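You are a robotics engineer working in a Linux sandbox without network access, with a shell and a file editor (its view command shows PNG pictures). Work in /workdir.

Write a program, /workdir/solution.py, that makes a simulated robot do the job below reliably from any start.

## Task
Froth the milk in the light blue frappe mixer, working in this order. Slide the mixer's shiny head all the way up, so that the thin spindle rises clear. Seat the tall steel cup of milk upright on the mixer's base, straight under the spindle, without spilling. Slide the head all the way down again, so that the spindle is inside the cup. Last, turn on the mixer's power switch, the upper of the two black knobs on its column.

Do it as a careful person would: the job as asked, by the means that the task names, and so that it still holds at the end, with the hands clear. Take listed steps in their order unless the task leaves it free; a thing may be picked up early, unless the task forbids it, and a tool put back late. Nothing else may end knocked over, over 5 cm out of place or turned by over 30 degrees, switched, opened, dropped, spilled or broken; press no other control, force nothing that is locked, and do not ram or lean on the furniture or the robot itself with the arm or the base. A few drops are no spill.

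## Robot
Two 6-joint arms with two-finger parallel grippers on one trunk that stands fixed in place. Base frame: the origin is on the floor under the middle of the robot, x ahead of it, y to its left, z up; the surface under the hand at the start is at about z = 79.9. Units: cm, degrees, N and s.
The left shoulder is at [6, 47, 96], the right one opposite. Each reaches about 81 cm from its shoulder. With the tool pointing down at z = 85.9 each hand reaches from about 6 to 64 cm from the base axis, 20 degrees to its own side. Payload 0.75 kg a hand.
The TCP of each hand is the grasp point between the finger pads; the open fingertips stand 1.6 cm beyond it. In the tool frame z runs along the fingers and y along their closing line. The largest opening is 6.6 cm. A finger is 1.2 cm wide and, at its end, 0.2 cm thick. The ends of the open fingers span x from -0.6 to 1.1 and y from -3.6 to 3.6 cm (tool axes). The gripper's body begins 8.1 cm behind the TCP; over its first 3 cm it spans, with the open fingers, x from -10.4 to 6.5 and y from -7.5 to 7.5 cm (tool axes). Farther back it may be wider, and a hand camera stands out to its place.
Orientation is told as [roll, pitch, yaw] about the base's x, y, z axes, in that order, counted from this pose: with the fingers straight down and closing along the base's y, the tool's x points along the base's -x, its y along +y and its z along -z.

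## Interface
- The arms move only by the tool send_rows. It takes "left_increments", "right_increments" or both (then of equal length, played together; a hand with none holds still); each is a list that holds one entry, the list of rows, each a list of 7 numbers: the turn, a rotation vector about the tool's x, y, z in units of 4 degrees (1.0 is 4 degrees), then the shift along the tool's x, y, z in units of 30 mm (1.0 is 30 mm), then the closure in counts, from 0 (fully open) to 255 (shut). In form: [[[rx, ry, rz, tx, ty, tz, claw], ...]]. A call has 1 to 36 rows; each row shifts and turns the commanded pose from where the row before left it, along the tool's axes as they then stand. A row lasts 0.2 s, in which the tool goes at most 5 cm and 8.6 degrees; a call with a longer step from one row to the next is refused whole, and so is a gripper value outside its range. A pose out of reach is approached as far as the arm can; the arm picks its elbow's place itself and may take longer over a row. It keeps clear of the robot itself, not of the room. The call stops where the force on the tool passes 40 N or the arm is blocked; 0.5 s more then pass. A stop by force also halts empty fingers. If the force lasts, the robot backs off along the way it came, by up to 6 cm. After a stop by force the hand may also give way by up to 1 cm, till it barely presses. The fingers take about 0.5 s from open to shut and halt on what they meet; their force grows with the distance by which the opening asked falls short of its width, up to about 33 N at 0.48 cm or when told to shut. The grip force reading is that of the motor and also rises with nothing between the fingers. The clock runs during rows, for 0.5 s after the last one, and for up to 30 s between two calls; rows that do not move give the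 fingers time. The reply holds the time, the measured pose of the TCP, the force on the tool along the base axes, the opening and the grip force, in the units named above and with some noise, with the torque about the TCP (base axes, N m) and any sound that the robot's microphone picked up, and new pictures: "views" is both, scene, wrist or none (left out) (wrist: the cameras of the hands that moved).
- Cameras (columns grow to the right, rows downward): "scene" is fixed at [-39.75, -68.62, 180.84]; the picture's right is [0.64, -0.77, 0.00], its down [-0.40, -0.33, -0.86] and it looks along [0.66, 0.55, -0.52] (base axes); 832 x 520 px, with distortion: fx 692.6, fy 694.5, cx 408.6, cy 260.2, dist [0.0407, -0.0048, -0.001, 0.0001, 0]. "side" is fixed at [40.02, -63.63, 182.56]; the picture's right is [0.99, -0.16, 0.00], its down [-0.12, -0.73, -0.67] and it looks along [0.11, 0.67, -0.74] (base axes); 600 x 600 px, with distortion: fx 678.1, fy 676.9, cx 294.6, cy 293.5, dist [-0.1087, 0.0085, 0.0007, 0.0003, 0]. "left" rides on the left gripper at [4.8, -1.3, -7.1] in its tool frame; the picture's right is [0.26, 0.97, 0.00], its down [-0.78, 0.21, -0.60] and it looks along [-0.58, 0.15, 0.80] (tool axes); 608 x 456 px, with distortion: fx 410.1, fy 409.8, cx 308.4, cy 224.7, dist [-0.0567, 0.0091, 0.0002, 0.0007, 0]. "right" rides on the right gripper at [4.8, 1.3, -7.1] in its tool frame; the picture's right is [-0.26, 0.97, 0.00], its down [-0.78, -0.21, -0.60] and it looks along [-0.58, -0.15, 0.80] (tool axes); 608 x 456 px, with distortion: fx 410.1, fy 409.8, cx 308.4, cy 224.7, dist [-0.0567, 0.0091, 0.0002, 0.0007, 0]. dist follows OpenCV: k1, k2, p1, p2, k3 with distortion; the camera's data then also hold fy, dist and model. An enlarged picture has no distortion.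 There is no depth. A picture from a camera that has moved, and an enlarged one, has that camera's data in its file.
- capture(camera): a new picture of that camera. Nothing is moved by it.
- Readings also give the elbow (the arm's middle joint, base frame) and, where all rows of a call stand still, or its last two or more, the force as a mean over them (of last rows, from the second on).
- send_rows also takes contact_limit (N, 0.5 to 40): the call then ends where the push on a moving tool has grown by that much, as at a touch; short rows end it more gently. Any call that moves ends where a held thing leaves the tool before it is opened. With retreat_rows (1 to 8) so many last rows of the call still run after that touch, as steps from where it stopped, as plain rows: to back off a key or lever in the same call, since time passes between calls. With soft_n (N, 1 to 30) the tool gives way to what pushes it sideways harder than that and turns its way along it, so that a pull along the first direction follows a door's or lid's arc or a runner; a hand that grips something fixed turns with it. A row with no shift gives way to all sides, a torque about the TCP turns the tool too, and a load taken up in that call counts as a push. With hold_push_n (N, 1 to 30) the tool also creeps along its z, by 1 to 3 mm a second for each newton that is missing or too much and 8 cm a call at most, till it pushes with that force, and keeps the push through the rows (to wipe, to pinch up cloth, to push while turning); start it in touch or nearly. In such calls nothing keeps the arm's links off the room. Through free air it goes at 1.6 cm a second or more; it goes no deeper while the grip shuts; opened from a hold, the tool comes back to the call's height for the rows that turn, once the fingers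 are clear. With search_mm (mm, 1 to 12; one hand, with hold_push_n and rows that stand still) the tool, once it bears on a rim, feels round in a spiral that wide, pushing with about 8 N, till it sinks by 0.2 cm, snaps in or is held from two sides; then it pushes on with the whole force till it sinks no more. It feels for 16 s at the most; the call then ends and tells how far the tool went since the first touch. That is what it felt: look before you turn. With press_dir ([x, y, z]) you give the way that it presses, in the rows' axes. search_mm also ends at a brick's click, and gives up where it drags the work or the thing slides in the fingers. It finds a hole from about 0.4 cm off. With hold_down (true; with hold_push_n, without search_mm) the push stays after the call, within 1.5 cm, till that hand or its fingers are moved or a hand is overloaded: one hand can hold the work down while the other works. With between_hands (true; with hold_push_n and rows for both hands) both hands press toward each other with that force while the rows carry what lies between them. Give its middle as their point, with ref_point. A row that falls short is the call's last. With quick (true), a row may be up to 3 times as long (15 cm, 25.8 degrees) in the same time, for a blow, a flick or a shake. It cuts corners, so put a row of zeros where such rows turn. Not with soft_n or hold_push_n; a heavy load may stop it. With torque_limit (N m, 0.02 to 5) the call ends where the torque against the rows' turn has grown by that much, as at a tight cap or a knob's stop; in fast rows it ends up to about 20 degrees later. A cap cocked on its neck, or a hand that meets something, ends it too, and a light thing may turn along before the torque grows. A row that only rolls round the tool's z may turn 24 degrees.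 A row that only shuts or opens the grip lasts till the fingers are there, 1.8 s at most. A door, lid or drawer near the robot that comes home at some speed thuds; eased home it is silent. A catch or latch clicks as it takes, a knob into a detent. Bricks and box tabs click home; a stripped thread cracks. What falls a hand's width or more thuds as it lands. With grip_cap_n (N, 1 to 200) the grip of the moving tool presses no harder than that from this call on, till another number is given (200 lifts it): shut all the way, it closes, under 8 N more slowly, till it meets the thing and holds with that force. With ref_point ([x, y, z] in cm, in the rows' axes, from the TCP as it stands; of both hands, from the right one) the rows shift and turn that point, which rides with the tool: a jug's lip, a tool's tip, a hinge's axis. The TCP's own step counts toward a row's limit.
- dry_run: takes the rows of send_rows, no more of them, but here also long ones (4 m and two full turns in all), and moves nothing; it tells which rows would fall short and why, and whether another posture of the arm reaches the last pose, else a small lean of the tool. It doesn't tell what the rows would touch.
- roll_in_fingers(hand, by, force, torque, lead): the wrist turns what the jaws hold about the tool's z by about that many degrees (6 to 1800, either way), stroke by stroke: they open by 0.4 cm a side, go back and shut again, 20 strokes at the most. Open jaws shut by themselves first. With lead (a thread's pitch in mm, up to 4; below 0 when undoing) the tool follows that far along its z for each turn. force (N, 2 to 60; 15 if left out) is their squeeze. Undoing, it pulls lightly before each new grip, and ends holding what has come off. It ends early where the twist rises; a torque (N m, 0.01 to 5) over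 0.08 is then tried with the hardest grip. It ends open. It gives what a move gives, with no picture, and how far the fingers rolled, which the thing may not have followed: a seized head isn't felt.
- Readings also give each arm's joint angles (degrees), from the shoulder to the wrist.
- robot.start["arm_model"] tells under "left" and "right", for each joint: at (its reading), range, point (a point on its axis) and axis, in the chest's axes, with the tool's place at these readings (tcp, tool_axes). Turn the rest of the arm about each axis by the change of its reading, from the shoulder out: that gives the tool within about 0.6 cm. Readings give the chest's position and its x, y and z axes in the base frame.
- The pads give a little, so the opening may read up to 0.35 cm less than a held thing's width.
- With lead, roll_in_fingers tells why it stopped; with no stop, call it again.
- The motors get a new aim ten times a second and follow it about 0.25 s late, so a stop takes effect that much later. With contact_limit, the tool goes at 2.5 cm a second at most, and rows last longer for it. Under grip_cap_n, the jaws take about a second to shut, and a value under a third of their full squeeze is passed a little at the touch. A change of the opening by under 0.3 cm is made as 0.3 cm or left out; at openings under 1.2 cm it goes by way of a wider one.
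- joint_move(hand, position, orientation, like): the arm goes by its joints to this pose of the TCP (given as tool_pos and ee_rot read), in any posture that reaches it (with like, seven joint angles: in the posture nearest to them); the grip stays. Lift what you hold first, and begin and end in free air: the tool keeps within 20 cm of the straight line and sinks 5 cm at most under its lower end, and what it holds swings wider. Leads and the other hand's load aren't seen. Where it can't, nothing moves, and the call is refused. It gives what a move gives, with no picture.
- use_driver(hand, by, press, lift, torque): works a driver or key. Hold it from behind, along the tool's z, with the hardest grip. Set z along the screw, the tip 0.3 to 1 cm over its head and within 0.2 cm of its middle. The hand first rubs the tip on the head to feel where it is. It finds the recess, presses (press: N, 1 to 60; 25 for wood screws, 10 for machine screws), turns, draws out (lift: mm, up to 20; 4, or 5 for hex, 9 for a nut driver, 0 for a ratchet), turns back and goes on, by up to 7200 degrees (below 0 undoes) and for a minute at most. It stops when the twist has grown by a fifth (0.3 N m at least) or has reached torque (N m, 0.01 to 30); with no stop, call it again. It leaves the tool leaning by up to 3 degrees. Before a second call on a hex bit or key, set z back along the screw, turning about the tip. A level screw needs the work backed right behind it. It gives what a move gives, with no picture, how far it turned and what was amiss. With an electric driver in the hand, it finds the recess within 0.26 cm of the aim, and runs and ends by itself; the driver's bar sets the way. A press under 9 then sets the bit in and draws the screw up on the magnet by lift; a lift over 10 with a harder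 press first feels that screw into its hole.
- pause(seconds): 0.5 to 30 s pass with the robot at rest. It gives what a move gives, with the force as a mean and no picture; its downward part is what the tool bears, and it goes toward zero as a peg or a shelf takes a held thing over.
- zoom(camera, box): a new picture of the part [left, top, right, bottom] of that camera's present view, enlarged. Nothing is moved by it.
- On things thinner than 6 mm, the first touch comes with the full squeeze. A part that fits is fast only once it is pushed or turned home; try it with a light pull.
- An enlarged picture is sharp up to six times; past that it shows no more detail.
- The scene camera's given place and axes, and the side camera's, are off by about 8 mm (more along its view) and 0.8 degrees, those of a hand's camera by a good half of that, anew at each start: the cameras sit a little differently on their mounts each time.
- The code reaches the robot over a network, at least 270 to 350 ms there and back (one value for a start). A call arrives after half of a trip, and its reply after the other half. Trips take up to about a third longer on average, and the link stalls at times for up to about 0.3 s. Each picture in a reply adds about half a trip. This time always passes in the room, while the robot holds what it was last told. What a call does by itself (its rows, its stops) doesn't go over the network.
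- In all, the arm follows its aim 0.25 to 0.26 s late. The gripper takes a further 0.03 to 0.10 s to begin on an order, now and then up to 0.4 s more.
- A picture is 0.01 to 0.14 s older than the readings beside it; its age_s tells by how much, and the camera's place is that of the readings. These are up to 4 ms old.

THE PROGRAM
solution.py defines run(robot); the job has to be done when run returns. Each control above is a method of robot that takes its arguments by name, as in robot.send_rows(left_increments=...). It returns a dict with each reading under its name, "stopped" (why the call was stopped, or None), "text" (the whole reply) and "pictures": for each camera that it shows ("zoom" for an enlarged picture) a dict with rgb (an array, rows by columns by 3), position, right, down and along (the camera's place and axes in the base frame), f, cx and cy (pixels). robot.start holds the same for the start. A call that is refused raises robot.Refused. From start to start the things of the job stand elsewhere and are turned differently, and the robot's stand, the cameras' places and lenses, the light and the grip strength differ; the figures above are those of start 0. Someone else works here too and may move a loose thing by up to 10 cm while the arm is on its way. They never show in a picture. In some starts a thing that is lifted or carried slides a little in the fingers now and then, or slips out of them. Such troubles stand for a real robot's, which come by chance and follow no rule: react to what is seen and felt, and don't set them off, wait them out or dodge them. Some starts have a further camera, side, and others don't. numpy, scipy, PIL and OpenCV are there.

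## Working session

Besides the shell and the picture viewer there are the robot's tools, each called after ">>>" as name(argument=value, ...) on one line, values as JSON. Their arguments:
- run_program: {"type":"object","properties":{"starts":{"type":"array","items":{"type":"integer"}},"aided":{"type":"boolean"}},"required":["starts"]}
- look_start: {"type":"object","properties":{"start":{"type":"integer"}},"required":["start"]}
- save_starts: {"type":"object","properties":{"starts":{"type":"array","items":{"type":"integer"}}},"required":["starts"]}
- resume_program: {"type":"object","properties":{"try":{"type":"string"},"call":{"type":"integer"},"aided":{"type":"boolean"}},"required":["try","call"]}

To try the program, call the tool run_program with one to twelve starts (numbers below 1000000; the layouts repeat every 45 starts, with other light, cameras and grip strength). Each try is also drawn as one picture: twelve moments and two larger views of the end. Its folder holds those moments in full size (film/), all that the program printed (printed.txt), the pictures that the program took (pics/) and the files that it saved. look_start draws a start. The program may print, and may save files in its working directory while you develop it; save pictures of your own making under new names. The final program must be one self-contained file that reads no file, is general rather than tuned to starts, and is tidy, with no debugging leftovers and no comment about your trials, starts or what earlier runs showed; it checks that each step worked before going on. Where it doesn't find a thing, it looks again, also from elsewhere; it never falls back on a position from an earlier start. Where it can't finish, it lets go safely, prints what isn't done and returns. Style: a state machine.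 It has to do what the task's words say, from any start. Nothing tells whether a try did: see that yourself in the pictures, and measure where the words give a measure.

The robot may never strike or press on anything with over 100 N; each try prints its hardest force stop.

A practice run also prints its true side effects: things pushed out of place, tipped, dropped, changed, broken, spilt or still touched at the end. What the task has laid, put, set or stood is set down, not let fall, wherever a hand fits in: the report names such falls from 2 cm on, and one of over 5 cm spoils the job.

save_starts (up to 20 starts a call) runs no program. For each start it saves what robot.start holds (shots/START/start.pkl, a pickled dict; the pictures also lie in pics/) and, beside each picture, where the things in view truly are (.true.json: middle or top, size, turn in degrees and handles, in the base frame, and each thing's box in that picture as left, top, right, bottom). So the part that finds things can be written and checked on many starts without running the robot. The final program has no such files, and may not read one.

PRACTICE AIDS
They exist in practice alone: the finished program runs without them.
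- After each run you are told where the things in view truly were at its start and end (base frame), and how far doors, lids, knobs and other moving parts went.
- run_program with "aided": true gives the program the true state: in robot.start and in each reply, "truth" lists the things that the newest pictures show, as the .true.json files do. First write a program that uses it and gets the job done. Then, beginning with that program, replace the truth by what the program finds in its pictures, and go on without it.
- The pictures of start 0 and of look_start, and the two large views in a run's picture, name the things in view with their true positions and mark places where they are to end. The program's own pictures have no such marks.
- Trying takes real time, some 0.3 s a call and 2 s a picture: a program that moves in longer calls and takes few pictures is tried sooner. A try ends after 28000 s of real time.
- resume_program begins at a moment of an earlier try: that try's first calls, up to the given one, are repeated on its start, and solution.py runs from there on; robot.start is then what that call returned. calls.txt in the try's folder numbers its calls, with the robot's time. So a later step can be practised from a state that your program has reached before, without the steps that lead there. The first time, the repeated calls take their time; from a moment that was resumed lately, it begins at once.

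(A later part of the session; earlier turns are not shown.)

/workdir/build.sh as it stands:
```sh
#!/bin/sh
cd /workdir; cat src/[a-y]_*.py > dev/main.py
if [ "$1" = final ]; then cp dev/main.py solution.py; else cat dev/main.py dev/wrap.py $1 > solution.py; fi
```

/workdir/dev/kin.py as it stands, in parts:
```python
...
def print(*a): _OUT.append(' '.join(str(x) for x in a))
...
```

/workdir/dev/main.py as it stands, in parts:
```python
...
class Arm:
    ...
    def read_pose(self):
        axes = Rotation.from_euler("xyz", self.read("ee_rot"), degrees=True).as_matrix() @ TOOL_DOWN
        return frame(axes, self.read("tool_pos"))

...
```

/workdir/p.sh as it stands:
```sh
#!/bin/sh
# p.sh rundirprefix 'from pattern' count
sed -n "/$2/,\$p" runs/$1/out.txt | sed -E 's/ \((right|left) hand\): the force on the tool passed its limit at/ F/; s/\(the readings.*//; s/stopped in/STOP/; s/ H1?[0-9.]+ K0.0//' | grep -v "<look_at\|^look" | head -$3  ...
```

```bash
cd /workdir && cat src/a_geometry.py src/b_shapes.py src/c_vision.py
```

```text
"""Froth the milk in the frappe mixer: head up, cup under the spindle, head down, power on.

All places are told in the mixer's frame: the origin lies on its base under the spindle, x points
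from the spindle to the column, y to the left and z up. Units are cm, degrees and N.
"""
import contextlib
import enum
import itertools
import math

import cv2
import numpy as np
from numpy.linalg import inv, norm
from scipy.optimize import least_squares
from scipy.spatial.transform import Rotation

# ---------------------------------------------------------------------------- geometry

EX, EY, EZ = np.eye(3)
TOOL_DOWN = np.diag([-1.0, 1.0, -1.0])


def unit(v):
    return v / np.maximum(norm(v, axis=-1, keepdims=True), 1e-9)


def turn(axis, degrees):
    return Rotation.from_rotvec(np.radians(degrees) * np.asarray(axis, float)).as_matrix()


def frame(rotation=np.eye(3), position=(0, 0, 0)):
    pose = np.eye(4)
    pose[:3, :3], pose[:3, 3] = rotation, position
    return pose


def at(pose, points):
    return np.asarray(points, float) @ pose[:3, :3].T + pose[:3, 3]


def shifted(pose, by):
    return frame(pose[:3, :3], pose[:3, 3] + by)


def backed(pose, distance):
    """The tool pose drawn back along its fingers."""
    return shifted(pose, -distance * pose[:3, 2])


def twist(x):
    """The pose for a shift and a rotation vector."""
    return frame(turn(x[3:6], 1), x[:3])


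def untwist(pose):
    return np.r_[pose[:3, 3], np.degrees(Rotation.from_matrix(pose[:3, :3]).as_rotvec())]


def heading(degrees):
    a = np.radians(degrees)
    return np.stack([np.cos(a), np.sin(a), 0 * a], -1)


def bearing(v):
    return math.degrees(math.atan2(v[1], v[0]))


def wrap(degrees):
    return (degrees + 180) % 360 - 180


def aim(yaw, pitch, roll=0.0):
    """Tool axes for fingers that point along yaw and pitch below the level."""
    return turn(EZ, yaw) @ turn(EY, pitch - 90) @ TOOL_DOWN @ turn(EZ, roll)


def ray_entry(eye, points, box):
    """Where the rays from the eye enter a box: 1 at the points, infinite for a miss."""
    ray = points - eye
    ray = np.where(abs(ray) < 1e-9, 1e-9, ray)
    a, b = (box[0] - eye) / ray, (box[1] - eye) / ray
    near, far = np.minimum(a, b).max(-1), np.maximum(a, b).min(-1)
    return np.where((near < far) & (far > 0), near, np.inf)


def grown(box, by):
    return np.array([box[0] - by, box[1] + by])


# ---------------------------------------------------------------------------- shapes

BASE = np.array([[-8.1, -8.5, -3.0], [18.0, 8.5, 0.0]])
COLUMN = np.array([[9.0, -4.5, -1.0], [17.0, 4.5, 47.0]])
PANEL = np.array([[10.0, -12.95, 12.0], [16.0, -4.7, 26.0]])
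DISPLAY = np.array([[8.9, -3.4, 42.5], [8.9, 3.4, 45.5]])
HEAD = np.array([[-5.0, -5.0, 18.5], [5.0, 5.0, 30.0]])
CARRIAGE = np.array([[0.0, -2.9, 20.0], [9.0, 2.9, 27.0]])
HANDLE = np.array([[-9.5, -4.3, 23.2], [-4.0, 4.3, 24.8]])
SPINDLE = np.array([[-0.6, -0.6, 1.0], [0.6, 0.6, 20.0]])
FIN = np.array([[-2.4, -0.6, -1.8], [-0.3, 0.6, 1.8]])
BAR = np.array([-8.7, 0.0, 24.0])
POWER_KNOB = np.array([9.75, -9.5, 22.5])
SPEED_KNOB = np.array([9.75, -9.0, 15.45])
LAMP = np.array([9.85, -6.5, 22.5])
KNOB_DISC = 8.85
HEAD_TRAVEL, KNOB_TRAVEL = 12.0, 90.0
COUNTER = -3.0
COUNTER_ABOVE_FLOOR = 80.0
CUP_HEIGHT, CUP_RADIUS, RIM_RADIUS = 11.5, 4.0, 3.31
CUP_WEIGHT = 3.0
FULL_OPENING = 6.6
FINGER_CORNERS = np.array([[-1.14, 0.24, -1.5], [-0.1, -0.04, 1.52],
                           [0.91, -0.03, 1.52], [1.66, 1.9, -2.5]])
FINGER_HULLS = ([[-0.1, 0, 1.6], [0.9, 0, 1.6], [-2, 0.4, -4], [2.1, 3.1, -5], [-1, 4, -4], [-2, 0, -5]],
                [[-2.2, 0.5, -3.6], [-2.6, 8, -3.6], [2.1, 8, -4], [2.1, 3.1, -5], [-2, 0, -5]])


def both_fingers(points, opening):
    one = np.asarray(points, float) + EY * opening / 2
    return one * [1, -1, 1], one


def finger_outline(eye):
    """Points on the open fingers' outline and their outward normals, in the tool's frame."""
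    points, normals = [], []
    for sign, corners in zip((-1, 1), both_fingers(FINGER_CORNERS, FULL_OPENING)):
        for a, b, count in zip(corners, corners[1:], (12, 6, 12)):
            points.append(a + np.linspace(0.12, 0.88, count)[:, None] * (b - a))
            normals.append(sign * unit(np.cross(b - a, points[-1] - eye)))
    return np.vstack(points), np.vstack(normals)


def box_outline(eye, box, radius):
    """The silhouette of a box with rounded edges."""
    core = grown(box, -radius)
    points, normals = [np.zeros((0, 3))], [np.zeros((0, 3))]
    for k, a, b in itertools.product(range(3), (0, 1), (0, 1)):
        i, j = (k + 1) % 3, (k + 2) % 3
        edge = np.zeros((int(core[1, k] - core[0, k]) + 1, 3))
        edge[:, i], edge[:, j], edge[:, k] = core[a, i], core[b, j], np.linspace(*core[:, k], len(edge))
        normal = unit(np.cross(np.eye(3)[k], edge[0] - eye))
        outward = normal[[i, j]] * [2 * a - 1, 2 * b - 1]
        if outward.prod() > 0:
            normal *= np.sign(outward[0])
            points.append(edge + radius * normal)
            normals.append(np.tile(normal, (len(edge), 1)))
    return np.vstack(points), np.vstack(normals)


def mark_outline(eye):
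    """The edges of the dark knobs, lamp and display, with normals that point into them."""
    points, inward = [], []
    for centre, radius, count in ((POWER_KNOB, 1.7, 16), (SPEED_KNOB, 1.7, 16), (LAMP, 0.48, 6)):
        ring = np.roll(heading(np.arange(count) * 360 / count), 1, -1)
        points.append(centre + radius * ring)
        inward.append(-ring)
    for k, a in itertools.product((1, 2), (0, 1)):
        points.append(np.linspace(*DISPLAY, 6)[1:-1])
        points[-1][:, k] = DISPLAY[a, k]
        inward.append(np.tile((1 - 2 * a) * np.eye(3)[k], (4, 1)))
    points, inward = np.vstack(points), np.vstack(inward)
    normals = unit(np.cross(np.cross(EX, inward), points - eye))
    return points, normals * np.sign((normals * inward).sum(-1, keepdims=True))


def head_boxes(lift):
    return [box + EZ * lift for box in (HEAD, CARRIAGE, HANDLE, SPINDLE)]


def cup_box(foot):
    return foot + np.array([[-CUP_RADIUS, -CUP_RADIUS, 0], [CUP_RADIUS, CUP_RADIUS, CUP_HEIGHT]])


def mixer_outline(eye, screens):
    """Where the eye sees the light blue paint end, leaving out what the screens (boxes) hide."""
    bodies = (BASE, COLUMN, PANEL)
    screens = [*screens, FIN + POWER_KNOB, FIN + SPEED_KNOB]
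    parts = [box_outline(eye, box, radius) for box, radius in zip(bodies, (1.5, 1.5, 0.6))]
    kept = []
    for own, (points, normals) in zip((*bodies, None), (*parts, mark_outline(eye))):
        seen = np.all([ray_entry(eye, points, box) > 1 for box in screens], axis=0)
        for box in bodies:
            if box is not own:
                entry = ray_entry(eye, points + 0.3 * normals, grown(box, -0.15))
                seen &= entry > 0.98 if own is None else np.isinf(entry)
        kept.append(np.c_[points, normals][seen])
    return np.hsplit(np.vstack(kept), 2)


# ---------------------------------------------------------------------------- seeing

def blur(image, sigma):
    return cv2.GaussianBlur(image, (0, 0), sigma)


def sample(image, pixels):
    grid = pixels.reshape(-1, pixels.shape[-2], 2).astype(np.float32)
    values = cv2.remap(image, np.clip(grid, -9, 9999), None, cv2.INTER_LINEAR)
    return values.reshape(pixels.shape[:-1] + image.shape[2:])


class View:
    """An undistorted picture. Its pose is the camera's place, at first in the robot's base frame."""

    def __init__(self, picture):
        self.focal = np.array([picture["f"], picture.get("fy", picture["f"])], float)
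        self.centre = np.array([picture["cx"], picture["cy"]], float)
        rgb = np.asarray(picture["rgb"], np.float32)
        self.size = rgb.shape[1::-1]
        if picture.get("dist") is not None:
            lens = np.vstack([np.c_[np.diag(self.focal), self.centre], EZ])
            maps = cv2.initUndistortRectifyMap(lens, np.array(picture["dist"], float), None, lens,
                                               self.size, cv2.CV_32FC1)
            rgb = cv2.remap(rgb, *maps, cv2.INTER_LINEAR, borderMode=cv2.BORDER_REPLICATE)
        self.rgb = blur(rgb, 0.7)
        axes = np.c_[picture["right"], picture["down"], picture["along"]]
        self.pose = frame(Rotation.from_matrix(axes).as_matrix(), picture["position"])
        self.free = np.ones(rgb.shape[:2], np.float32)

    @property
    def eye(self):
        return self.pose[:3, 3]

    def project(self, points, pose=None):
        pose = self.pose if pose is None else pose
        local = (points - pose[:3, 3]) @ pose[:3, :3]
        return local[..., :2] / np.maximum(local[..., 2:], 0.3) * self.focal + self.centre

    def across(self, normals):
        """The normals in the picture of planes through the eye."""
        return unit((normals @ self.pose[:3, :3])[..., :2])

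    def pixels_per_cm(self, point):
        return self.focal[0] / norm(point - self.eye)

    def on_level(self, pixel, height):
        ray = self.pose[:3, :3] @ np.r_[(pixel - self.centre) / self.focal, 1]
        return self.eye + ray * (height - self.eye[2]) / min(ray[2], -0.05)

    def mask_fingers(self, mount, opening):
        mask = np.zeros(self.free.shape, np.uint8)
        for hull in FINGER_HULLS:
            for corners in both_fingers(hull, opening):
                cv2.fillConvexPoly(mask, cv2.convexHull(self.project(corners, mount).astype(np.int32)), 1)
        self.free = 1 - cv2.dilate(mask, np.ones((7, 7), np.uint8)).astype(np.float32)

    def paint(self):
        """How surely each pixel is light blue, and a linear shade that places its edges."""
        red, green, blue = cv2.split(self.rgb)
        cyan = (green + blue) / 2
        hue = np.log((cyan + 20) / (red + 20))
        level = np.clip(0.5 + hue / 0.24, 0, 1) * np.clip((blue - 25) / 40, 0, 1)
        return level * np.clip((blue / (green + 1) - 0.7) / 0.12, 0, 1), 1.1 * cyan - red

    def darkness(self):
        return np.clip((130 - self.rgb.max(-1)) / 70, 0, 1), -self.rgb.mean(-1)

    def grain(self, sigma):
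        """The edges' direction as a vector of twice their angle, and their energy."""
        shade = np.log(self.rgb + 30)
        gy, gx = np.gradient(shade, axis=(0, 1))
        xx, yy, xy = (blur(g.mean(-1), sigma) for g in (gx * gx, gy * gy, gx * gy))
        return np.dstack([xx - yy, 2 * xy]), xx + yy


def doubled(normals):
    x, y = normals[..., 0], normals[..., 1]
    return np.stack([x * x - y * y, 2 * x * y], -1)


def softened(residuals, scale):
    """Residuals in which outliers count for little."""
    return np.sign(residuals) * scale * np.sqrt(np.log1p((residuals / scale) ** 2))


def slide_outline(view, level, points, normals, reach):
    """The pixels of the outline once it is shifted, rolled and scaled onto the level's edges."""
    slope = np.dstack(np.gradient(blur(level, 4))[::-1]) * view.free[..., None]
    steps = np.arange(-reach, reach + 1, 4)
    shifts = np.stack(np.meshgrid(steps, steps), -1).reshape(-1, 1, 2)
    pixels, across = view.project(points), view.across(normals)
    middle = np.clip(pixels, 0, view.size).mean(0)
    best, best_score = pixels, -np.inf
    for roll, scale in itertools.product((-6, -3, 0, 3, 6), (0.9, 0.95, 1, 1.05, 1.1)):
        tries = scale * (pixels - middle) @ turn(EZ, roll)[:2, :2] + middle + shifts
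        scores = -np.einsum("ijk,jk->i", sample(slope, tries), across)
        if scores.max() > best_score:
            best, best_score = tries[scores.argmax()], scores.max()
    return best


def peaks(offsets, strength):
    """The index and the interpolated offset of each row's maximum."""
    index = np.clip(strength.argmax(1), 1, len(offsets) - 2)
    a, b, c = (strength[np.arange(len(index)), index + k] for k in (-1, 0, 1))
    part = np.clip((c - a) / np.maximum(2 * b - a - c, 1e-9), -1, 1) / 2
    return index, offsets[index] + part * (offsets[1] - offsets[0])


def fit_outline(view, layers, outline, spread, reach):
    """Correct the view's pose till the outline lies on the edges of the layers.

    The columns of spread are the pose's likely errors, as twists in the outline's frame. Gives the
    number and share of the points that match, and the weights (information) of the fitted twist.
    """
    level, shade = layers
    start, x = view.pose, np.zeros(spread.shape[1] + 1)

    def pose(x):
        return twist(spread @ x[:-1]) @ start

    points, normals = outline(view.eye)
    near = sample(view.free, view.project(points)) > 0 if len(points) else np.zeros(0, bool)
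    if near.sum() < 15:
        return 0, 0.0, None
    if reach:
        slid = slide_outline(view, level, points, normals, reach)[near]
        x = least_squares(lambda x: np.r_[(view.project(points[near], pose(x)) - slid).ravel() / 20, x], x).x
        view.pose = pose(x)
    for width in (10, 6, 3):
        points, normals = outline(view.eye)
        offsets = np.arange(-width - 2, width + 2.1, 0.5)
        pixels, across = view.project(points), view.across(normals)
        lines = pixels[:, None] + offsets[:, None] * across[:, None]
        levels, shades = sample(level, lines), sample(shade, lines)
        drop = levels[:, :-8] - levels[:, 8:]
        steep = np.maximum(shades[:, 3:-5] - shades[:, 5:-3], 0)
        index, offset = peaks(offsets[4:-4], steep * np.clip(drop, 0, 0.6))
        visible = sample(view.free, lines).min(1) > 0.99
        found = visible & (drop[np.arange(len(index)), index] > 0.25)
        edges, points, across = (pixels + offset[:, None] * across)[found], points[found], across[found]

        def misses(camera):
            return ((view.project(points, camera) - edges) * across).sum(1)

        x = least_squares(lambda x: np.r_[softened(misses(pose(x)) + x[-1] / 2, width / 4), x], x).x
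        view.pose = pose(x)
    rest = misses(view.pose)
    good = abs(rest + x[-1] / 2) < 1.3
    slopes = np.array([(misses(twist(step) @ view.pose) - rest)[good] for step in np.eye(6) / 100]) * 100
    return good.sum(), good.sum() / max(visible.sum(), 1), slopes @ slopes.T / 6


def fit_mount(picture, side):
    """The hand camera's true pose in the tool's frame, from where it sees the open fingers."""
    sign = 1 if side == "right" else -1
    view = View(picture)
    view.pose = frame(turn(EZ, 90 + sign * 14.85) @ turn(EX, -36.65), (4.8, sign * 1.3, -7.1))
    spread = np.kron(np.eye(2), view.pose[:3, :3]) * [0.3, 0.3, 0.5, 0.2, 0.2, 0.2]
    _, share, _ = fit_outline(view, view.darkness(), finger_outline, spread, 48)
    return view.pose, share


def fit_mixer(view, mixer, reach, tilt):
    """Improve a guess of the mixer's pose in the base frame; gives the points that match, and it."""
    camera, view.pose = view.pose, inv(mixer) @ view.pose
    count, share, _ = fit_outline(view, view.paint(), lambda eye: mixer_outline(eye, head_boxes(0)),
                                  np.diag([12, 12, 0.4 + tilt, tilt, tilt, 8]), reach)
    mixer, view.pose = camera @ inv(view.pose), camera
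    return count if share > 0.4 else 0, mixer


def locate_mixer(view, tilt=0.3):
    """The mixer's pose in the base frame, tried at each large light blue patch, or None."""
    mask = (blur(view.paint()[0], 2) > 0.6).astype(np.uint8)
    _, _, stats, centres = cv2.connectedComponentsWithStats(cv2.dilate(mask, np.ones((7, 7), np.uint8)))
    height = COUNTER_ABOVE_FLOOR - COUNTER
    places = [view.on_level(centres[k], height + 17) - [9, 0, 17]
              for k in 1 + np.argsort(-stats[1:, cv2.CC_STAT_AREA])[:8]]
    best, most = None, 60
    for place in [p for p in places if 20 < p[0] < 120 and abs(p[1]) < 110][:3]:
        for yaw in (0, -20, 20):
            _, mixer = fit_mixer(view, frame(turn(EZ, yaw), place), 80, tilt)
            count, mixer = fit_mixer(view, mixer, 12, tilt)
            if count > most:
                best, most = mixer, count
            if most > 130:
                return best
    return best


def upright(pose, height):
    return frame(turn(EZ, bearing(pose[:, 0])), (*pose[:2, 3], height))


def cup_outline(eye, feet):
    """Points and tangents for cups that stand at these feet: the rim (32), foot and sides."""
    facing = np.degrees(np.arctan2(eye[1] - feet[:, 1], eye[0] - feet[:, 0]))[:, None]
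    angle = facing + np.r_[np.arange(32) * 11.25, np.linspace(-70, 70, 9), [-85] * 4, [85] * 4]
    radius = np.r_[[RIM_RADIUS] * 32, [CUP_RADIUS] * 9, [4, 4, 3.8, 3.6] * 2]
    height = np.r_[[CUP_HEIGHT] * 32, [0.1] * 9, [1, 2.5, 8.5, 10] * 2]
    points = feet[:, None] + radius[:, None] * heading(angle) + height[:, None] * EZ
    tangents = heading(angle + 90)
    tangents[:, 41:] = EZ
    return points, tangents


def support(places):
    """The height of what a cup would stand on at these places."""
    places = np.asarray(places)[..., :2]
    return np.where(((places > BASE[0, :2]) & (places < BASE[1, :2])).all(-1), 0.0, COUNTER)


def line_scores(view, field, points, tangents):
    """How well the edges in the picture run along these tangents, from -1 to 1, and which are seen."""
    pixels = view.project(points)
    across = view.across(np.cross(tangents, points - view.eye))
    return (sample(field, pixels) * doubled(across)).sum(-1), sample(view.free, pixels)


def edge_field(view, sigma, contrast):
    direction, energy = view.grain(sigma)
    return direction / (energy + contrast ** 2 / sigma)[..., None]


def cup_scores(view, field, feet):
    scores, seen = line_scores(view, field, *cup_outline(view.eye, feet))
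    ends = np.r_[6:11, 22:27]
    rim = (scores * seen)[:, :32].sum(1) / np.maximum(seen[:, :32].sum(1), 26)
    rim_ends = (scores * seen)[:, ends].sum(1) / np.maximum(seen[:, ends].sum(1), 7)
    body = ((scores * seen)[:, 32:].sum(1) + 0.5) / (seen[:, 32:].sum(1) + 2)
    return 0.5 * rim + 0.25 * rim_ends + 0.25 * body


def fit_rim(view, foot):
    """The foot of an upright cup, moved on its level till its rim fits the picture."""
    scale = view.pixels_per_cm(foot + EZ * CUP_HEIGHT)
    direction, _ = view.grain(np.clip(0.08 * scale, 0.8, 3))
    points, tangents = (a[0, :32] for a in cup_outline(view.eye, foot[None]))
    x = np.zeros(2)
    for width in np.maximum(np.array([0.5, 0.3, 0.2]) * scale, 2):
        pixels = view.project(points + [*x, 0])
        across = view.across(np.cross(tangents, points - view.eye))
        offsets = np.linspace(-width, width, 21)
        lines = pixels[:, None] + offsets[:, None] * across[:, None]
        _, offset = peaks(offsets, (sample(direction, lines) * doubled(across)[:, None]).sum(-1))
        edges = pixels + offset[:, None] * across
        across = across * (sample(view.free, lines).min(1, keepdims=True) > 0.99)
        x = least_squares(lambda x: np.r_[softened(
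            ((view.project(points + [*x, 0]) - edges) * across).sum(1), width / 2) / 2, x], x).x
    return foot + [*x, 0]


def find_cups(view, area, count=1):
    """The likeliest feet of the cup within an area (two corners), each with a score up to 1."""
    scale = view.pixels_per_cm(np.r_[np.mean(area, 0), CUP_HEIGHT + COUNTER])
    grid = np.stack(np.meshgrid(*(np.arange(a, b, 0.4) for a, b in zip(*area))), -1).reshape(-1, 2)
    feet = np.c_[grid, support(grid)]
    field = edge_field(view, np.clip(0.2 * scale, 1, 4), 0.03)
    scores = np.concatenate([cup_scores(view, field, part) for part in np.array_split(feet, 1 + len(feet) // 4000)])
    field = edge_field(view, np.clip(0.1 * scale, 0.8, 2.5), 0.03)
    found = []
    for _ in range(count + 2):
        foot = feet[scores.argmax()]
        scores[norm(feet - foot, axis=1) < 2.5] = -1
        foot = fit_rim(view, foot)
        found.append((cup_scores(view, field, foot[None])[0], foot))
    return sorted(found, key=lambda cup: -cup[0])[:count]


HANDLE_ANGLES = np.arange(0, 360, 3)


def handle_votes(view, foot):
    """For each of HANDLE_ANGLES, how much the picture speaks for the cup's handle pointing there."""
    radius = np.r_[np.linspace(4.0, 6.2, 8), [6.8] * 8]
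    height = np.r_[[10.2] * 8, np.linspace(3.2, 9.0, 8)]
    outward = heading(HANDLE_ANGLES)[:, None]
    points = foot + radius[:, None] * outward + height[:, None] * EZ
    tangents = np.where((radius < 6.5)[:, None], outward, EZ)
    field = edge_field(view, np.clip(0.25 * view.pixels_per_cm(foot + 9 * EZ), 1, 6), 0.06)
    scores, seen = line_scores(view, field, points, tangents)
    towards_eye = points[..., None, :] + np.arange(1, 16)[:, None] * unit(view.eye - points)[..., None, :] - foot
    hidden = ((norm(towards_eye[..., :2], axis=-1) < CUP_RADIUS) & (towards_eye[..., 2] < CUP_HEIGHT)).any(-1)
    return ((scores - 0.25) * seen * ~hidden).sum(1)


def head_lift(view):
    """How far the head stands above its lowest place, with a score up to 1."""
    corners = BAR + np.array([[4.5, -3.5, 0], [0, -3.5, 0], [0, 3.5, 0], [4.5, 3.5, 0]])
    core = np.vstack([np.linspace(a, b, n + 2)[1:-1] for a, b, n in zip(corners, corners[1:], (4, 8, 4))])
    along = np.repeat([EX, EY, EX], (4, 8, 4), 0)
    ring = bearing(view.eye) + np.linspace(-70, 70, 12)
    field = edge_field(view, 1.2, 0.04)
    dark = np.clip((150 - view.rgb.max(-1)) / 60, 0, 1)
    best = (0.0, 0.0)
    for lift in np.arange(-1, HEAD_TRAVEL + 1, 0.05):
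        centre = core + EZ * lift
        side = 0.7 * unit(np.cross(along, centre - view.eye))
        scores, seen = line_scores(view, field, np.vstack([centre + side, centre - side, 5 * heading(ring) + EZ * (20 + lift)]),
                                   np.vstack([along, along, heading(ring + 90)]))
        score = (scores * seen).sum() / max(seen.sum(), 30) * sample(dark, view.project(centre)).mean()
        best = max(best, (score, lift))
    return best


def knob_angle(view):
    """How far the power knob's white stripe is turned clockwise from upright, with its contrast."""
    angles = np.arange(-40, 131, 2)
    stripe = np.roll(heading(angles + 90), 1, -1)[:, None] * np.linspace(0.5, 1.3, 6)[:, None]
    shade = view.rgb.min(-1) * view.free
    best = (0.0, 0.0)
    for shift in itertools.product([-2.25], *[np.linspace(-0.2, 0.2, 5)] * 2):
        on, left, right = (sample(shade, view.project(POWER_KNOB + shift + stripe + k * unit(np.cross(EX, stripe))))
                           for k in (0, -0.3, 0.3))
        contrast = np.median(on - np.maximum(left, right), axis=1)
        best = max(best, (contrast.max(), angles[contrast.argmax()]))
    return best
```

```bash
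cd /workdir && ./p.sh 025_start3 "== FIND_CUP" 45; cat runs/025_start3/printed.txt | head -20
```

```text
== FIND_CUP -> CARRY_CUP
68.8 r travel<withdraw [-32.2 -41.3 33.4] e [-0.1 0. 0.3] F [-1 0 -9] w 6.56 q [0 -20 91 1 109 -1] C[5.1 14.7 -3. ] t0 h120
cups 0.81 [4.9 14.83 -3. ]
handle 120 7.5
93.1 l travel<carry_cup [-2.6 18.5 13.5] e [0.2 0. 0.3] F [21 -12 0] w 6.6 q [-29 28 79 -22 32 25] C[5.1 14.7 -3. ] t0 h120
cups 0.78 [4.73 14.99 -3. ]
95.4 l grip<carry_cup [-2.6 18.5 13.5] e [0.2 0. 0.4] F [21 -12 0] w 2.79 q [-29 28 79 -23 32 25] C[5.1 14.7 -3. ] t0 h120
98.1 l line<carry_cup [2.1 13.3 11.7] e [0.1 0.2 0.1] F [-25 15 -2] w 2.79 q [-31 44 55 -17 40 18] C[5.1 14.7 -3. ] t0 h120
99.7 l settle<carry_cup [2.2 13. 11.8] e [0.2 -0.1 0.2] F [6 -4 6] w 2.79 q [-31 44 54 -16 39 17] C[5.1 14.7 -3. ] t0 h120
101.3 l settle<carry_cup [1.9 13. 11.5] e [-0.1 -0. -0.1] F [-1 0 3] w 2.79 q [-31 44 54 -16 40 17] C[5.1 14.7 -3. ] t0 h120
cups 0.65 [4.75 15.04 -3. ]
104.4 l line<carry_cup [2.4 12.5 8.7] e [-0.1 0.1 0.1] F [-23 14 1] w 2.79 q [-31 48 53 -18 38 18] C[5.1 14.7 -3. ] t0 h120
106.0 l grip<carry_cup [2.4 12.4 8.7] e [-0.2 -0.1 0. ] F [-20 13 2] w 0.48 q [-31 48 53 -18 38 18] C[5. 14.5 -2.9] t2 h120
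107.9 l line<bring_cup [2.3 12.4 9.4] e [-0.2 -0. -0.6] F [0 0 -13] w 0.44 q [-32 47 52 -16 40 16] C[5.1 14.7 -2. ] t4 h119
109.5 l settle<bring_cup [2.7 12.3 10.6] e [0.2 -0.2 0.6] F [32 -20 -3] w 0.44 q [-31 47 51 -17 40 17] C[5.6 14.5 -0.8] t5 h119
111.1 l settle<bring_cup [2.4 12.6 9.6] e [-0.1 0.2 -0.4] F [29 -16 -4] w 0.44 q [-31 47 52 -16 40 16] C[5.2 14.9 -1.7] t5 h119
112.8 l settle<bring_cup [2.5 12.5 9.9] e [-0. 0. -0.2] F [3 -2 -10] w 0.44 q [-31 47 52 -17 39 17] C[5.4 14.7 -1.5] t5 h119
117.6 l line<bring_cup [-17.1 13.2 10.2] e [0.2 -0.1 0.2] F [16 -13 -6] w 0.44 q [-42 18 103 -37 21 41] C[-13.7 14.8 -1.2] t5 h106
120.6 l line<bring_cup [-22.1 4.2 10.3] e [0.1 0.1 0.3] F [-12 14 -1] w 0.44 q [-50 25 90 -40 29 49] C[-18.4 4.9 -1.1] t5 h89
123.0 l line<set_down [-22.2 4.2 8.7] e [0.1 0. 0.5] F [-3 5 2] w 0.44 q [-50 26 92 -43 27 53] C[-18.4 4.8 -2.6] t6 h89
124.7 l relax<set_down [-22.1 4.2 8.7] e [0.1 0. 0. ] F [1 -3 -2] w 0.44 q [-50 26 92 -43 27 52] C[-18.3 4.8 -2.6] t6 h89
126.3 l grip<carry_cup [-22. 4.2 8.7] e [0.1 0.1 -0. ] F [0 0 -3] w 2.86 q [-50 26 92 -43 27 52] C[-17.9 4.8 -3. ] t0 h88
130.0 l line<carry_cup [-23.7 12.1 13.5] e [0.1 0.1 0.3] F [11 -14 -3] w 2.86 q [-44 11 107 -45 31 58] C[-17.9 4.8 -3. ] t0 h88
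== CARRY_CUP -> CARRY_CUP
135.6 l travel<withdraw [-29.3 52.3 32.9] e [0.2 0. 0.2] F [-11 -2 -12] w 2.86 q [0 -19 90 0 109 0] C[-17.9 4.8 -3. ] t0 h88
cups 0.75 [-17.95 4.73 -3. ]
handle 87 6.7
143.6 r travel<carry_cup [-20.2 -3.1 12.7] e [0.1 0.1 -0. ] F [11 14 -1] w 6.56 q [49 15 99 0 31 -7] C[-17.9 4.8 -3. ] t0 h88
cups 0.65 [-18.12 4.73 -3. ]
145.9 r grip<carry_cup [-20.1 -3.1 12.8] e [0.1 0.1 0.1] F [12 14 -1] w 2.75 q [49 14 99 1 30 -7] C[-17.9 4.8 -3. ] t0 h88
148.4 r line<carry_cup [-15.4 2.3 11.3] e [0.2 -0.1 0.1] F [-12 -15 -3] w 2.75 q [49 28 80 0 36 -5] C[-17.9 4.8 -3. ] t0 h88
150.0 r settle<carry_cup [-15.5 2.4 11.2] e [0.1 0.1 0. ] F [4 3 5] w 2.75 q [49 28 80 -1 36 -5] C[-17.9 4.8 -3. ] t0 h88
cups 0.61 [-17.76 4.94 -3. ]
153.1 r line<carry_cup [-15. 3. 8.4] e [0.1 0.1 0.2] F [-4 -6 4] w 2.75 q [49 32 80 0 32 -6] C[-17.9 4.8 -3. ] t0 h88
154.8 r grip<carry_cup [-14.8 3.1 8.5] e [0.3 0.1 0.3] F [6 5 6] w 0.54 q [49 32 80 -1 31 -6] C[-17.6 5.6 -2.6] t5 h79
156.6 r line<bring_cup [-15.2 3. 9.1] e [-0. 0. -0.4] F [0 0 -11] w 0.54 q [50 31 79 -1 34 -5] C[-17.8 5.5 -1.9] t5 h78
158.2 r settle<bring_cup [-15.2 3. 9.5] e [-0.1 0.1 -0. ] F [-1 1 -11] w 0.54 q [50 31 78 0 36 -5] C[-18. 5.6 -1.5] t5 h78
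160.9 r line<bring_cup [-11.9 -3.4 9.7] e [-0. 0.3 0.1] F [15 15 -5] w 0.54 q [43 27 86 0 32 -5] C[-14.3 -0.5 -1.2] t5 h71
162.9 r line<bring_cup [-12. -3.6 12.7] e [-0.1 0.1 0.1] F [2 1 -12] w 0.54 q [43 25 83 0 37 -5] C[-14.4 -0.6 1.8] t5 h71
166.3 r line<bring_cup [-3.3 -6.5 13.6] e [0. 0. 0.] F [-10 -7 -4] w 0.0 q [36 35 65 -1 45 -4] C[-14.5 3.6 -5.6] t90 h88 STOP row 10 (right hand): the held thing left the tool; the commanded pose is n
167.9 r relax<set_down [-3.2 -6.4 14. ] e [0.2 0.1 0.3] F [13 10 0] w 0.0 q [36 35 64 0 44 -4] C[-14.5 3.6 -5.6] t90 h88
169.6 r grip<carry_cup [-3.2 -6.4 14. ] e [0.2 0. 0.3] F [4 3 -4] w 2.79 q [36 35 65 -1 44 -4] C[-14.5 3.6 -5.6] t90 h88
173.4 r line<carry_cup [-9.4 -11.3 19.5] e [0.1 -0. 1. ] F [16 12 3] w 2.79 q [35 15 85 1 41 -7] C[-14.5 3.6 -5.6] t90 h88
== CARRY_CUP -> SEAT_CUP
cups 0.29 [-14.66 -1.35 -3. ]
Could not find the cup: the cup is not to be seen. Not done: find the cup, put the cup on the base, seat the cup under the spindle, lower the head, turn on the power, let the milk froth.
[1, 1, 2, 2, 1, 0, 0, 0, 0] stops 1
```

```bash
cd /workdir && ls runs/025_start3 runs/025_start3/film | head -50; cat runs/025_start3/calls.txt | tail -40 | cut -c1-200; python3 -c "
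import pickle
L=pickle.load(open('runs/025_start3/log.pkl','rb'))
for e in L:
    if e.get('r',{}).get('stopped'): print(e['r']['text'][:1500])
"
```

```text
runs/025_start3:
calls.txt
film
film.png
log.pkl
out.txt
pics
printed.txt
solution.py

runs/025_start3/film:
00_0s.png
01_15s.png
02_28s.png
03_48s.png
04_69s.png
05_84s.png
06_106s.png
07_121s.png
08_148s.png
09_177s.png
10_198s.png
11_228s.png
77 158.2 s send_rows
78 160.9 s send_rows
79 162.9 s send_rows
80 166.3 s send_rows
81 167.9 s send_rows
82 169.6 s send_rows
83 173.4 s send_rows
84 177.2 s send_rows
85 179.0 s send_rows
86 179.3 s capture
87 181.8 s send_rows
88 182.1 s capture
89 184.9 s send_rows
90 185.2 s capture
91 187.7 s send_rows
92 188.0 s capture
93 188.7 s zoom
94 189.7 s zoom
95 190.4 s zoom
96 191.1 s zoom
97 191.8 s zoom
98 192.7 s zoom
99 193.3 s zoom
100 193.9 s zoom
101 197.9 s send_rows
102 198.2 s capture
103 202.2 s send_rows
104 205.2 s send_rows
105 207.1 s send_rows
106 207.5 s capture
107 210.2 s send_rows
108 210.5 s capture
109 213.8 s send_rows
110 214.2 s capture
111 217.2 s send_rows
112 220.6 s send_rows
113 220.9 s capture
114 224.1 s send_rows
115 224.4 s capture
116 227.9 s send_rows
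t: 166.3
left_tool_pos: [30.26, 47.12, 115.99]
left_ee_rot: [-0.3, -0.1, 0.0]
left_contact_force: [-0.1, 0.8, -1.4]
left_ft_torque: [-0.08, -0.21, -0.04]
left_grip_width: 2.86
left_grip_force: 0.1
left_joint angles: [-0.5, -19.1, 0.0, 90.3, 0.3, 108.7, -0.4]
left_elbow: [1.8, 47.02, 126.29]
right_tool_pos: [57.52, -10.25, 96.25]
right_ee_rot: [-4.3, -35.8, 41.7]
right_contact_force: [-10.1, -7.0, -3.8]
right_ft_torque: [0.13, -0.33, 0.03]
right_grip_width: 0.0
right_grip_force: 25.2
right_joint angles: [35.7, 34.6, 0.0, 64.9, -1.1, 44.6, -4.1]
right_elbow: [23.79, -34.19, 117.28]
right joints allow a turn about the tool's z of: [180.0, -170.0]
chest position: [-0.01, -0.0, 95.99]
chest axes: [[1.0, 0.0, 0.0], [0.0, 1.0, 0.0], [0.0, 0.0, 1.0]]
stopped in row 10 (right hand): the held thing left the tool; the commanded pose is now the measured one
```

```bash
cd /workdir && for d in runs/0{1,2}*_start*; do if [ -f $d/out.txt ] && grep -q "bring_cup\|carry" $d/out.txt; then echo -n "$d: "; grep "bring_cup\|grip<carry" $d/out.txt | sed -E 's/^([0-9.]+) .* w ([0-9.]+) .* t([0-9]+) .*/\2@\3/' | tr '\n' ' ' | cut -c1-260; echo; fi; done
```

```text
runs/011_start13: 
runs/011_start33: 
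runs/017_start7: 
runs/018_start7: 2.79@0 0.46@2 0.44@4 0.44@4 0.44@5 0.44@5 0.44@5 0.44@5 2.84@0 2.77@0 0.66@2 0.64@5 0.64@5 0.64@5 0.64@5 0.64@5 0.64@6 0.64@6 2.84@0 

runs/019_start18: 2.76@0 0.53@2 0.46@5 0.46@5 0.46@5 0.46@5 0.46@6 0.46@6 0.46@6 2.77@0 

runs/019_start5: 2.79@0 0.36@6 0.36@6 0.36@5 0.36@5 0.27@6 0.27@7 0.27@7 0.27@7 2.77@0 2.79@0 0.59@4 0.59@4 0.59@4 0.59@4 0.59@5 0.59@5 0.59@5 0.57@5 0.57@6 2.77@0 

runs/019_start6: 2.81@0 0.53@2 0.48@5 0.48@5 0.48@5 0.48@5 0.48@5 0.46@5 0.39@19 0.37@17 0.39@17 0.37@17 0.35@18 0.35@18 2.76@10 

runs/020_start0: 2.76@0 0.5@3 0.5@4 0.46@6 0.46@6 0.46@6 0.46@6 0.46@5 0.46@5 2.76@0 

runs/020_start1: 2.8@0 0.73@2 0.49@12 0.49@12 0.49@12 0.49@12 0.49@12 0.49@12 0.38@23 0.38@22 0.35@24 0.35@25 0.35@25 0.35@26 2.76@26 

runs/020_start2: 2.81@0 0.59@4 0.51@9 0.49@9 0.49@10 0.49@11 0.49@11 0.49@12 0.49@12 2.81@6 2.79@0 0.44@4 0.41@6 0.41@6 0.41@6 0.4@6 0.37@7 0.37@7 2.78@0 

runs/020_start3: 2.79@0 0.48@3 0.48@3 0.48@4 0.48@4 0.48@4 0.48@4 2.75@0 2.75@0 0.54@4 0.51@5 0.51@5 0.51@5 0.51@5 0.51@5 0.51@5 2.82@0 2.79@0 0.44@7 0.44@6 0.44@6 0.44@6 0.44@6 0.44@6 2.86@0 2.79@0 0.41@4 0.41@4 0.41@4 0.41@3 0.41@3 2.82@0 2.79@0 0.51@2 0.48@3 0.48@4 0.48@4 0

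runs/020_start4: 2.81@0 0.5@1 0.43@7 0.43@8 0.25@0 0.25@1 0.25@0 0.25@0 0.25@0 0.25@0 0.25@1 0.25@1 2.74@0 2.81@0 0.54@1 0.43@10 0.43@10 0.43@10 0.43@11 0.43@11 0.43@11 0.43@10 0.43@10 0.43@12 0.4@13 0.4@13 0.4@13 0.4@13 2.81@7 

runs/020_start8: 2.8@0 0.69@4 0.67@5 0.66@5 0.66@5 0.66@5 0.48@17 0.49@16 0.5@15 0.48@17 0.48@17 0.48@17 2.79@11 

runs/023_start3: 2.79@0 0.48@2 

runs/024_start3: 2.79@0 0.48@2 

runs/025_start1: 2.8@0 0.56@1 0.45@8 0.45@8 0.45@8 0.45@8 0.45@8 0.45@9 2.76@0 

runs/025_start10: 2.8@0 0.5@2 0.47@3 0.4@6 2.8@0 2.8@0 0.55@2 0.5@5 0.5@5 0.35@12 2.75@0 2.75@0 0.55@1 0.53@6 0.53@5 0.53@5 0.53@5 0.53@6 0.53@5 0.53@6 2.83@0 

runs/025_start12: 2.8@0 0.55@2 0.5@6 0.5@5 2.8@0 2.76@0 0.57@4 0.5@5 0.5@6 0.5@6 0.5@7 0.5@6 0.5@7 0.5@7 0.5@7 0.5@7 0.5@7 2.8@0 

runs/025_start3: 2.79@0 0.48@2 0.44@4 0.44@5 0.44@5 0.44@5 0.44@5 0.44@5 2.86@0 2.75@0 0.54@5 0.54@5 0.54@5 0.54@5 0.54@5 0.0@90 2.79@90 

runs/025_start41: 2.81@0 0.44@3 0.44@2 0.44@3 2.83@0 2.81@0 0.46@3 0.44@4 0.44@4 0.44@4 0.37@7 2.76@0 

runs/025_start9: 2.8@0 0.5@3 0.4@11 0.4@11 2.82@0 2.76@0 0.6@4 0.6@4 0.6@5 0.6@5 0.6@5 0.6@5 0.6@5 0.58@5 0.58@5 2.78@0 
```

```bash
cd /workdir && cat > dev/x20.py <<'EOF'
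def body(job):
    r = job.robot.start; a = job.arms[1]
    def show(r):
        T = {t['name']: t for t in r.get('truth') or []}; c = T.get('tall mixer cup', {})
        print(r['t'], r['right_tool_pos'], r['right_grip_width'], r['right_grip_force'], c.get('centre'), c.get('tilt'), c.get('yaw'), r['stopped'])
    show(r)
    R = a.read_pose()[:3, :3]
    goal = np.array([57.52, -10.25, r['right_tool_pos'][2]]); d = (goal - r['right_tool_pos']) @ R / 8
    for k in range(8):
        show(job.robot.send_rows(right_increments=[[[0, 0, 0, *(d / 3).tolist(), 255]]]))
EOF
./build.sh dev/x20.py; grep -n "" runs/025_start3/calls.txt | sed -n '1,3p;76,82p'
```

```text
1:1 0.2 s capture
2:2 0.8 s capture
3:3 1.3 s capture
76:76 156.6 s send_rows
77:77 158.2 s send_rows
78:78 160.9 s send_rows
79:79 162.9 s send_rows
80:80 166.3 s send_rows
81:81 167.9 s send_rows
82:82 169.6 s send_rows
```

>>> resume_program(try="025_start3", call=79, aided=true)

```text
start 3: the program ran to its end; ended at 172 s after 8 calls; force stops 0; side effects: mixer cup tipped; spilled 99 ml or g; mixer cup was dropped, not set down; something was spilt; picture: runs/026_start3/film.png
truly, at the start (base frame, cm): mixer head middle [61.8, -4.3, 106.8], slid to 12.0 (shut 0.0, open 12.0); tall mixer cup middle [64.6, 11.9, 85.7], turned -58.0 degrees; mixer cup stand top [60.8, -4.4, 82.9], turned -88.0 degrees; power switch of the frappe mixer middle [70.0, -13.6, 105.4], turned to 0.0 degrees (shut 0.0, open 90.0); juicer cover middle [47.6, 51.0, 117.4], turned to 0.0 degrees (shut 0.0, open 95.0); sparkling water key middle [51.7, -47.7, 114.4], slid to -0.0 (shut 0.0, open 0.4); still water key middle [51.3, -37.7, 114.4], slid to -0.0 (shut 0.0, open 0.4); juicer start key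 middle [47.7, 48.3, 131.9], slid to -0.0 (shut 0.0, open 0.4); power switch of the orange juicer middle [47.3, 37.2, 131.9], turned to 90.0 degrees (shut 0.0, open 90.0); right squeezing drum middle [57.8, 44.6, 118.9], turned to -0.0 degrees (shut 0.0, open 360.0); left squeezing drum middle [57.3, 58.6, 118.9], turned to -0.0 degrees (shut 0.0, open 360.0); soda gas valve middle [66.9, -58.2, 113.9], turned to 0.0 degrees (shut 0.0, open 180.0); peel drawer middle [53.6, 61.4, 88.4], slid to 0.0 (shut 0.0, open 11.0); power switch of the cream whipper middle [54.0, -78.1, 99.9], turned to 90.0 degrees (shut 0.0, open 90.0); white-lidded ginseng canister middle [28.1, 80.7, 88.1], turned -88.0 degrees
truly, at the end (base frame, cm): mixer head middle [61.8, -4.3, 118.8], slid to 0.0 (shut 0.0, open 12.0); tall mixer cup middle [46.8, -1.6, 83.4], turned -128.0 degrees; power switch of the frappe mixer middle [70.0, -13.6, 105.4], turned to 0.0 degrees (shut 0.0, open 90.0); mixer spindle middle [60.8, -4.4, 102.9], turned to 0.0 degrees (shut 0.0, open 360.0); mixer speed knob middle [69.9, -13.1, 98.4], turned to 0.0 degrees (shut 0.0, open 90.0); juicer cover middle [47.6, 51.0, 117.4], turned to 0.0 degrees (shut 0.0, open 95.0); juicer start key middle [47.7, 48.3, 131.9], slid to -0.0 (shut 0.0, open 0.4); power switch of the orange juicer middle [47.3, 37.2, 131.9], turned to 90.0 degrees (shut 0.0, open 90.0); right squeezing drum middle [57.8, 44.6, 118.9], turned to -0.0 degrees (shut 0.0, open 360.0); left squeezing drum middle [57.3, 58.6, 118.9], turned to -0.0 degrees (shut 0.0, open 360.0); still water key middle [51.3, -37.7, 114.4], slid to -0.0 (shut 0.0, open 0.4); peel drawer middle [53.6, 61.4, 88.4], slid to 0.0 (shut 0.0, open 11.0); sparkling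 water key middle [51.7, -47.7, 114.4], slid to -0.0 (shut 0.0, open 0.4); white-lidded ginseng canister middle [28.1, 80.7, 88.1], turned -88.0 degrees
truly, parts that move: mixer head slides from 0 (shut) to 120 (open) mm: 120 at the start, -0 to 120 on the way, 0 at the end; power switch of the frappe mixer turns from 0 (shut) to 90 (open) degrees: 0 at the start, 0 to 0 on the way, 0 at the end; juicer cover turns from 0 (shut) to 95 (open) degrees: 0 at the start, 0 to 0 on the way, 0 at the end; sparkling water key slides from 0 (shut) to 4 (open) mm: -0 at the start, -0 to -0 on the way, -0 at the end; still water key slides from 0 (shut) to 4 (open) mm: -0 at the start, -0 to -0 on the way, -0 at the end; juicer start key slides from 0 (shut) to 4 (open) mm: -0 at the start, -0 to -0 on the way, -0 at the end; power switch of the orange juicer turns from 0 (shut) to 90 (open) degrees: 90 at the start, 90 to 90 on the way, 90 at the end; right squeezing drum turns from 0 (shut) to 360 (open) degrees: -0 at the start, -0 to -0 on the way, -0 at the end
162.9 [48.76, -7.61, 95.26] 0.54 33.0 [46.9, -3.9, 90.4] 5 -107.0 None
164.0 [49.78, -7.99, 96.28] 0.54 32.5 [48.0, -4.3, 91.4] 6 -107.0 None
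165.0 [50.89, -8.32, 97.55] 0.54 33.3 [49.2, -4.5, 92.7] 7 -107.0 None
166.1 [51.92, -8.57, 97.75] 0.54 32.9 [50.3, -4.7, 93.0] 7 -107.0 None
167.1 [52.99, -8.9, 98.02] 0.0 14.6 [48.9, -2.2, 88.0] 49 -107.0 None
168.3 [53.15, -8.88, 98.17] 0.0 25.7 [46.8, -1.7, 83.5] 90 -128.0 stopped in row 1 (right hand): the held thing left the tool; the commanded pose is now the measured one
169.3 [53.99, -9.17, 98.66] 0.0 25.7 [46.8, -1.6, 83.4] 91 -128.0 None
170.3 [55.06, -9.64, 98.72] 0.0 25.7 [46.8, -1.6, 83.4] 91 -128.0 None
171.4 [56.21, -10.02, 98.8] 0.0 25.6 [46.8, -1.6, 83.4] 91 -128.0 None
[0, 0, 0, 0, 0, 0, 0, 0, 0] stops 0
```

```bash
cd /workdir && cat > sl.py <<'EOF'
import sys,re,glob,numpy as np
for pat in sys.argv[1:]:
  for d in sorted(glob.glob(f'runs/{pat}*')):
    out=[]
    for l in open(d+'/out.txt'):
        if 'bring_cup' in l or 'grip<carry' in l or 'set_down' in l:
            p=np.array(re.search(r'\[([^\]]*)\]',l).group(1).split(),float); m=re.search(r'C\[([^\]]*)\] t(\d+)',l)
            if not m: continue
            c=np.array(m.group(1).split(),float); w=float(re.search(r' w ([\d.]+)',l).group(1))
            out.append('|' if w>2 else '%.1f/%.2f/%s/%.1f'%(p[2]-c[2],w,m.group(2),c[2]))
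    print(d[5:],' '.join(out))
EOF
python3 sl.py 019_start5 020_start4 025_start10 025_start41 025_start12 025_start9
```

```text
019_start5 | 11.6/0.36/6/-2.5 11.8/0.36/6/-1.5 11.8/0.36/5/-2.1 11.7/0.36/5/-1.8 11.8/0.27/6/-2.1 12.0/0.27/7/-2.5 11.8/0.27/7/-2.3 11.8/0.27/7/-2.3 | | 11.2/0.59/4/-2.8 11.1/0.59/4/-1.5 11.1/0.59/4/-1.2 11.1/0.59/4/1.5 11.2/0.59/5/2.0 11.2/0.59/5/2.2 11.0/0.59/5/2.0 11.0/0.57/5/0.5 11.0/0.57/6/0.5 |
020_start4 | 11.2/0.50/1/-2.9 10.9/0.43/7/-1.9 10.8/0.43/8/-1.4 12.9/0.25/0/-2.9 12.9/0.25/1/-2.9 12.9/0.25/0/-2.9 12.9/0.25/0/-2.9 12.9/0.25/0/-2.9 12.9/0.25/0/-2.9 12.8/0.25/1/-2.9 12.8/0.25/1/-2.9 | | 11.6/0.54/1/-2.9 10.7/0.43/10/-1.2 10.7/0.43/10/-0.8 10.7/0.43/10/-0.2 10.7/0.43/11/-0.6 10.6/0.43/11/-0.8 10.6/0.43/11/1.9 10.7/0.43/10/2.8 10.7/0.43/10/2.9 10.5/0.43/12/2.1 10.8/0.40/13/1.2 10.6/0.40/13/1.2 10.6/0.40/13/1.2 10.6/0.40/13/1.2 |
025_start10 | 12.0/0.50/2/-2.8 11.8/0.47/3/-1.1 11.7/0.40/6/-1.0 11.8/0.40/6/-2.5 11.8/0.40/7/-2.5 11.8/0.40/7/-2.5 | | 11.1/0.55/2/-2.8 10.8/0.50/5/-1.5 10.8/0.50/5/-1.0 11.3/0.35/12/-1.5 11.2/0.35/12/-2.2 11.1/0.35/12/-2.2 11.2/0.35/12/-2.2 | | 11.3/0.55/1/-2.8 11.0/0.53/6/-1.8 10.9/0.53/5/-1.0 10.9/0.53/5/-1.0 11.0/0.53/5/-1.2 10.9/0.53/6/1.8 11.0/0.53/5/2.5 10.8/0.53/6/2.0 11.0/0.53/6/0.5 11.0/0.53/6/0.5 |
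025_start41 | 11.9/0.44/3/-2.8 11.9/0.44/2/-1.9 11.8/0.44/3/-1.6 11.8/0.44/3/-2.3 11.8/0.44/3/-2.6 11.8/0.44/3/-2.6 | | 11.5/0.46/3/-2.8 11.2/0.44/4/-1.5 11.4/0.44/4/-1.2 11.4/0.44/4/1.5 11.7/0.37/7/1.5 11.5/0.37/7/0.7 11.5/0.37/7/0.6 11.5/0.37/7/0.6 |
025_start12 | 11.5/0.55/2/-2.8 11.3/0.50/6/-1.4 11.3/0.50/5/-1.4 11.4/0.50/5/-2.2 11.3/0.50/5/-2.6 11.4/0.50/6/-2.5 | | 11.0/0.57/4/-2.6 10.8/0.50/5/-1.8 10.7/0.50/6/-1.2 10.8/0.50/6/-0.6 10.7/0.50/7/-1.2 10.8/0.50/6/1.2 10.8/0.50/7/1.9 10.8/0.50/7/2.4 10.8/0.50/7/1.2 10.9/0.50/7/2.2 10.8/0.50/7/1.8 10.7/0.50/7/0.7 10.7/0.50/7/0.7 |
025_start9 | 10.9/0.50/3/-2.8 10.2/0.40/11/-0.8 10.3/0.40/11/-0.9 10.3/0.40/11/-2.0 10.3/0.40/11/-2.2 | | 10.9/0.60/4/-2.7 10.8/0.60/4/-1.4 10.8/0.60/5/-1.0 10.8/0.60/5/-0.5 10.9/0.60/5/-1.0 10.8/0.60/5/1.4 10.9/0.60/5/1.9 10.9/0.58/5/2.6 10.9/0.58/5/1.6 10.9/0.58/5/0.6 10.8/0.58/5/0.4 10.8/0.58/5/0.4 |
```

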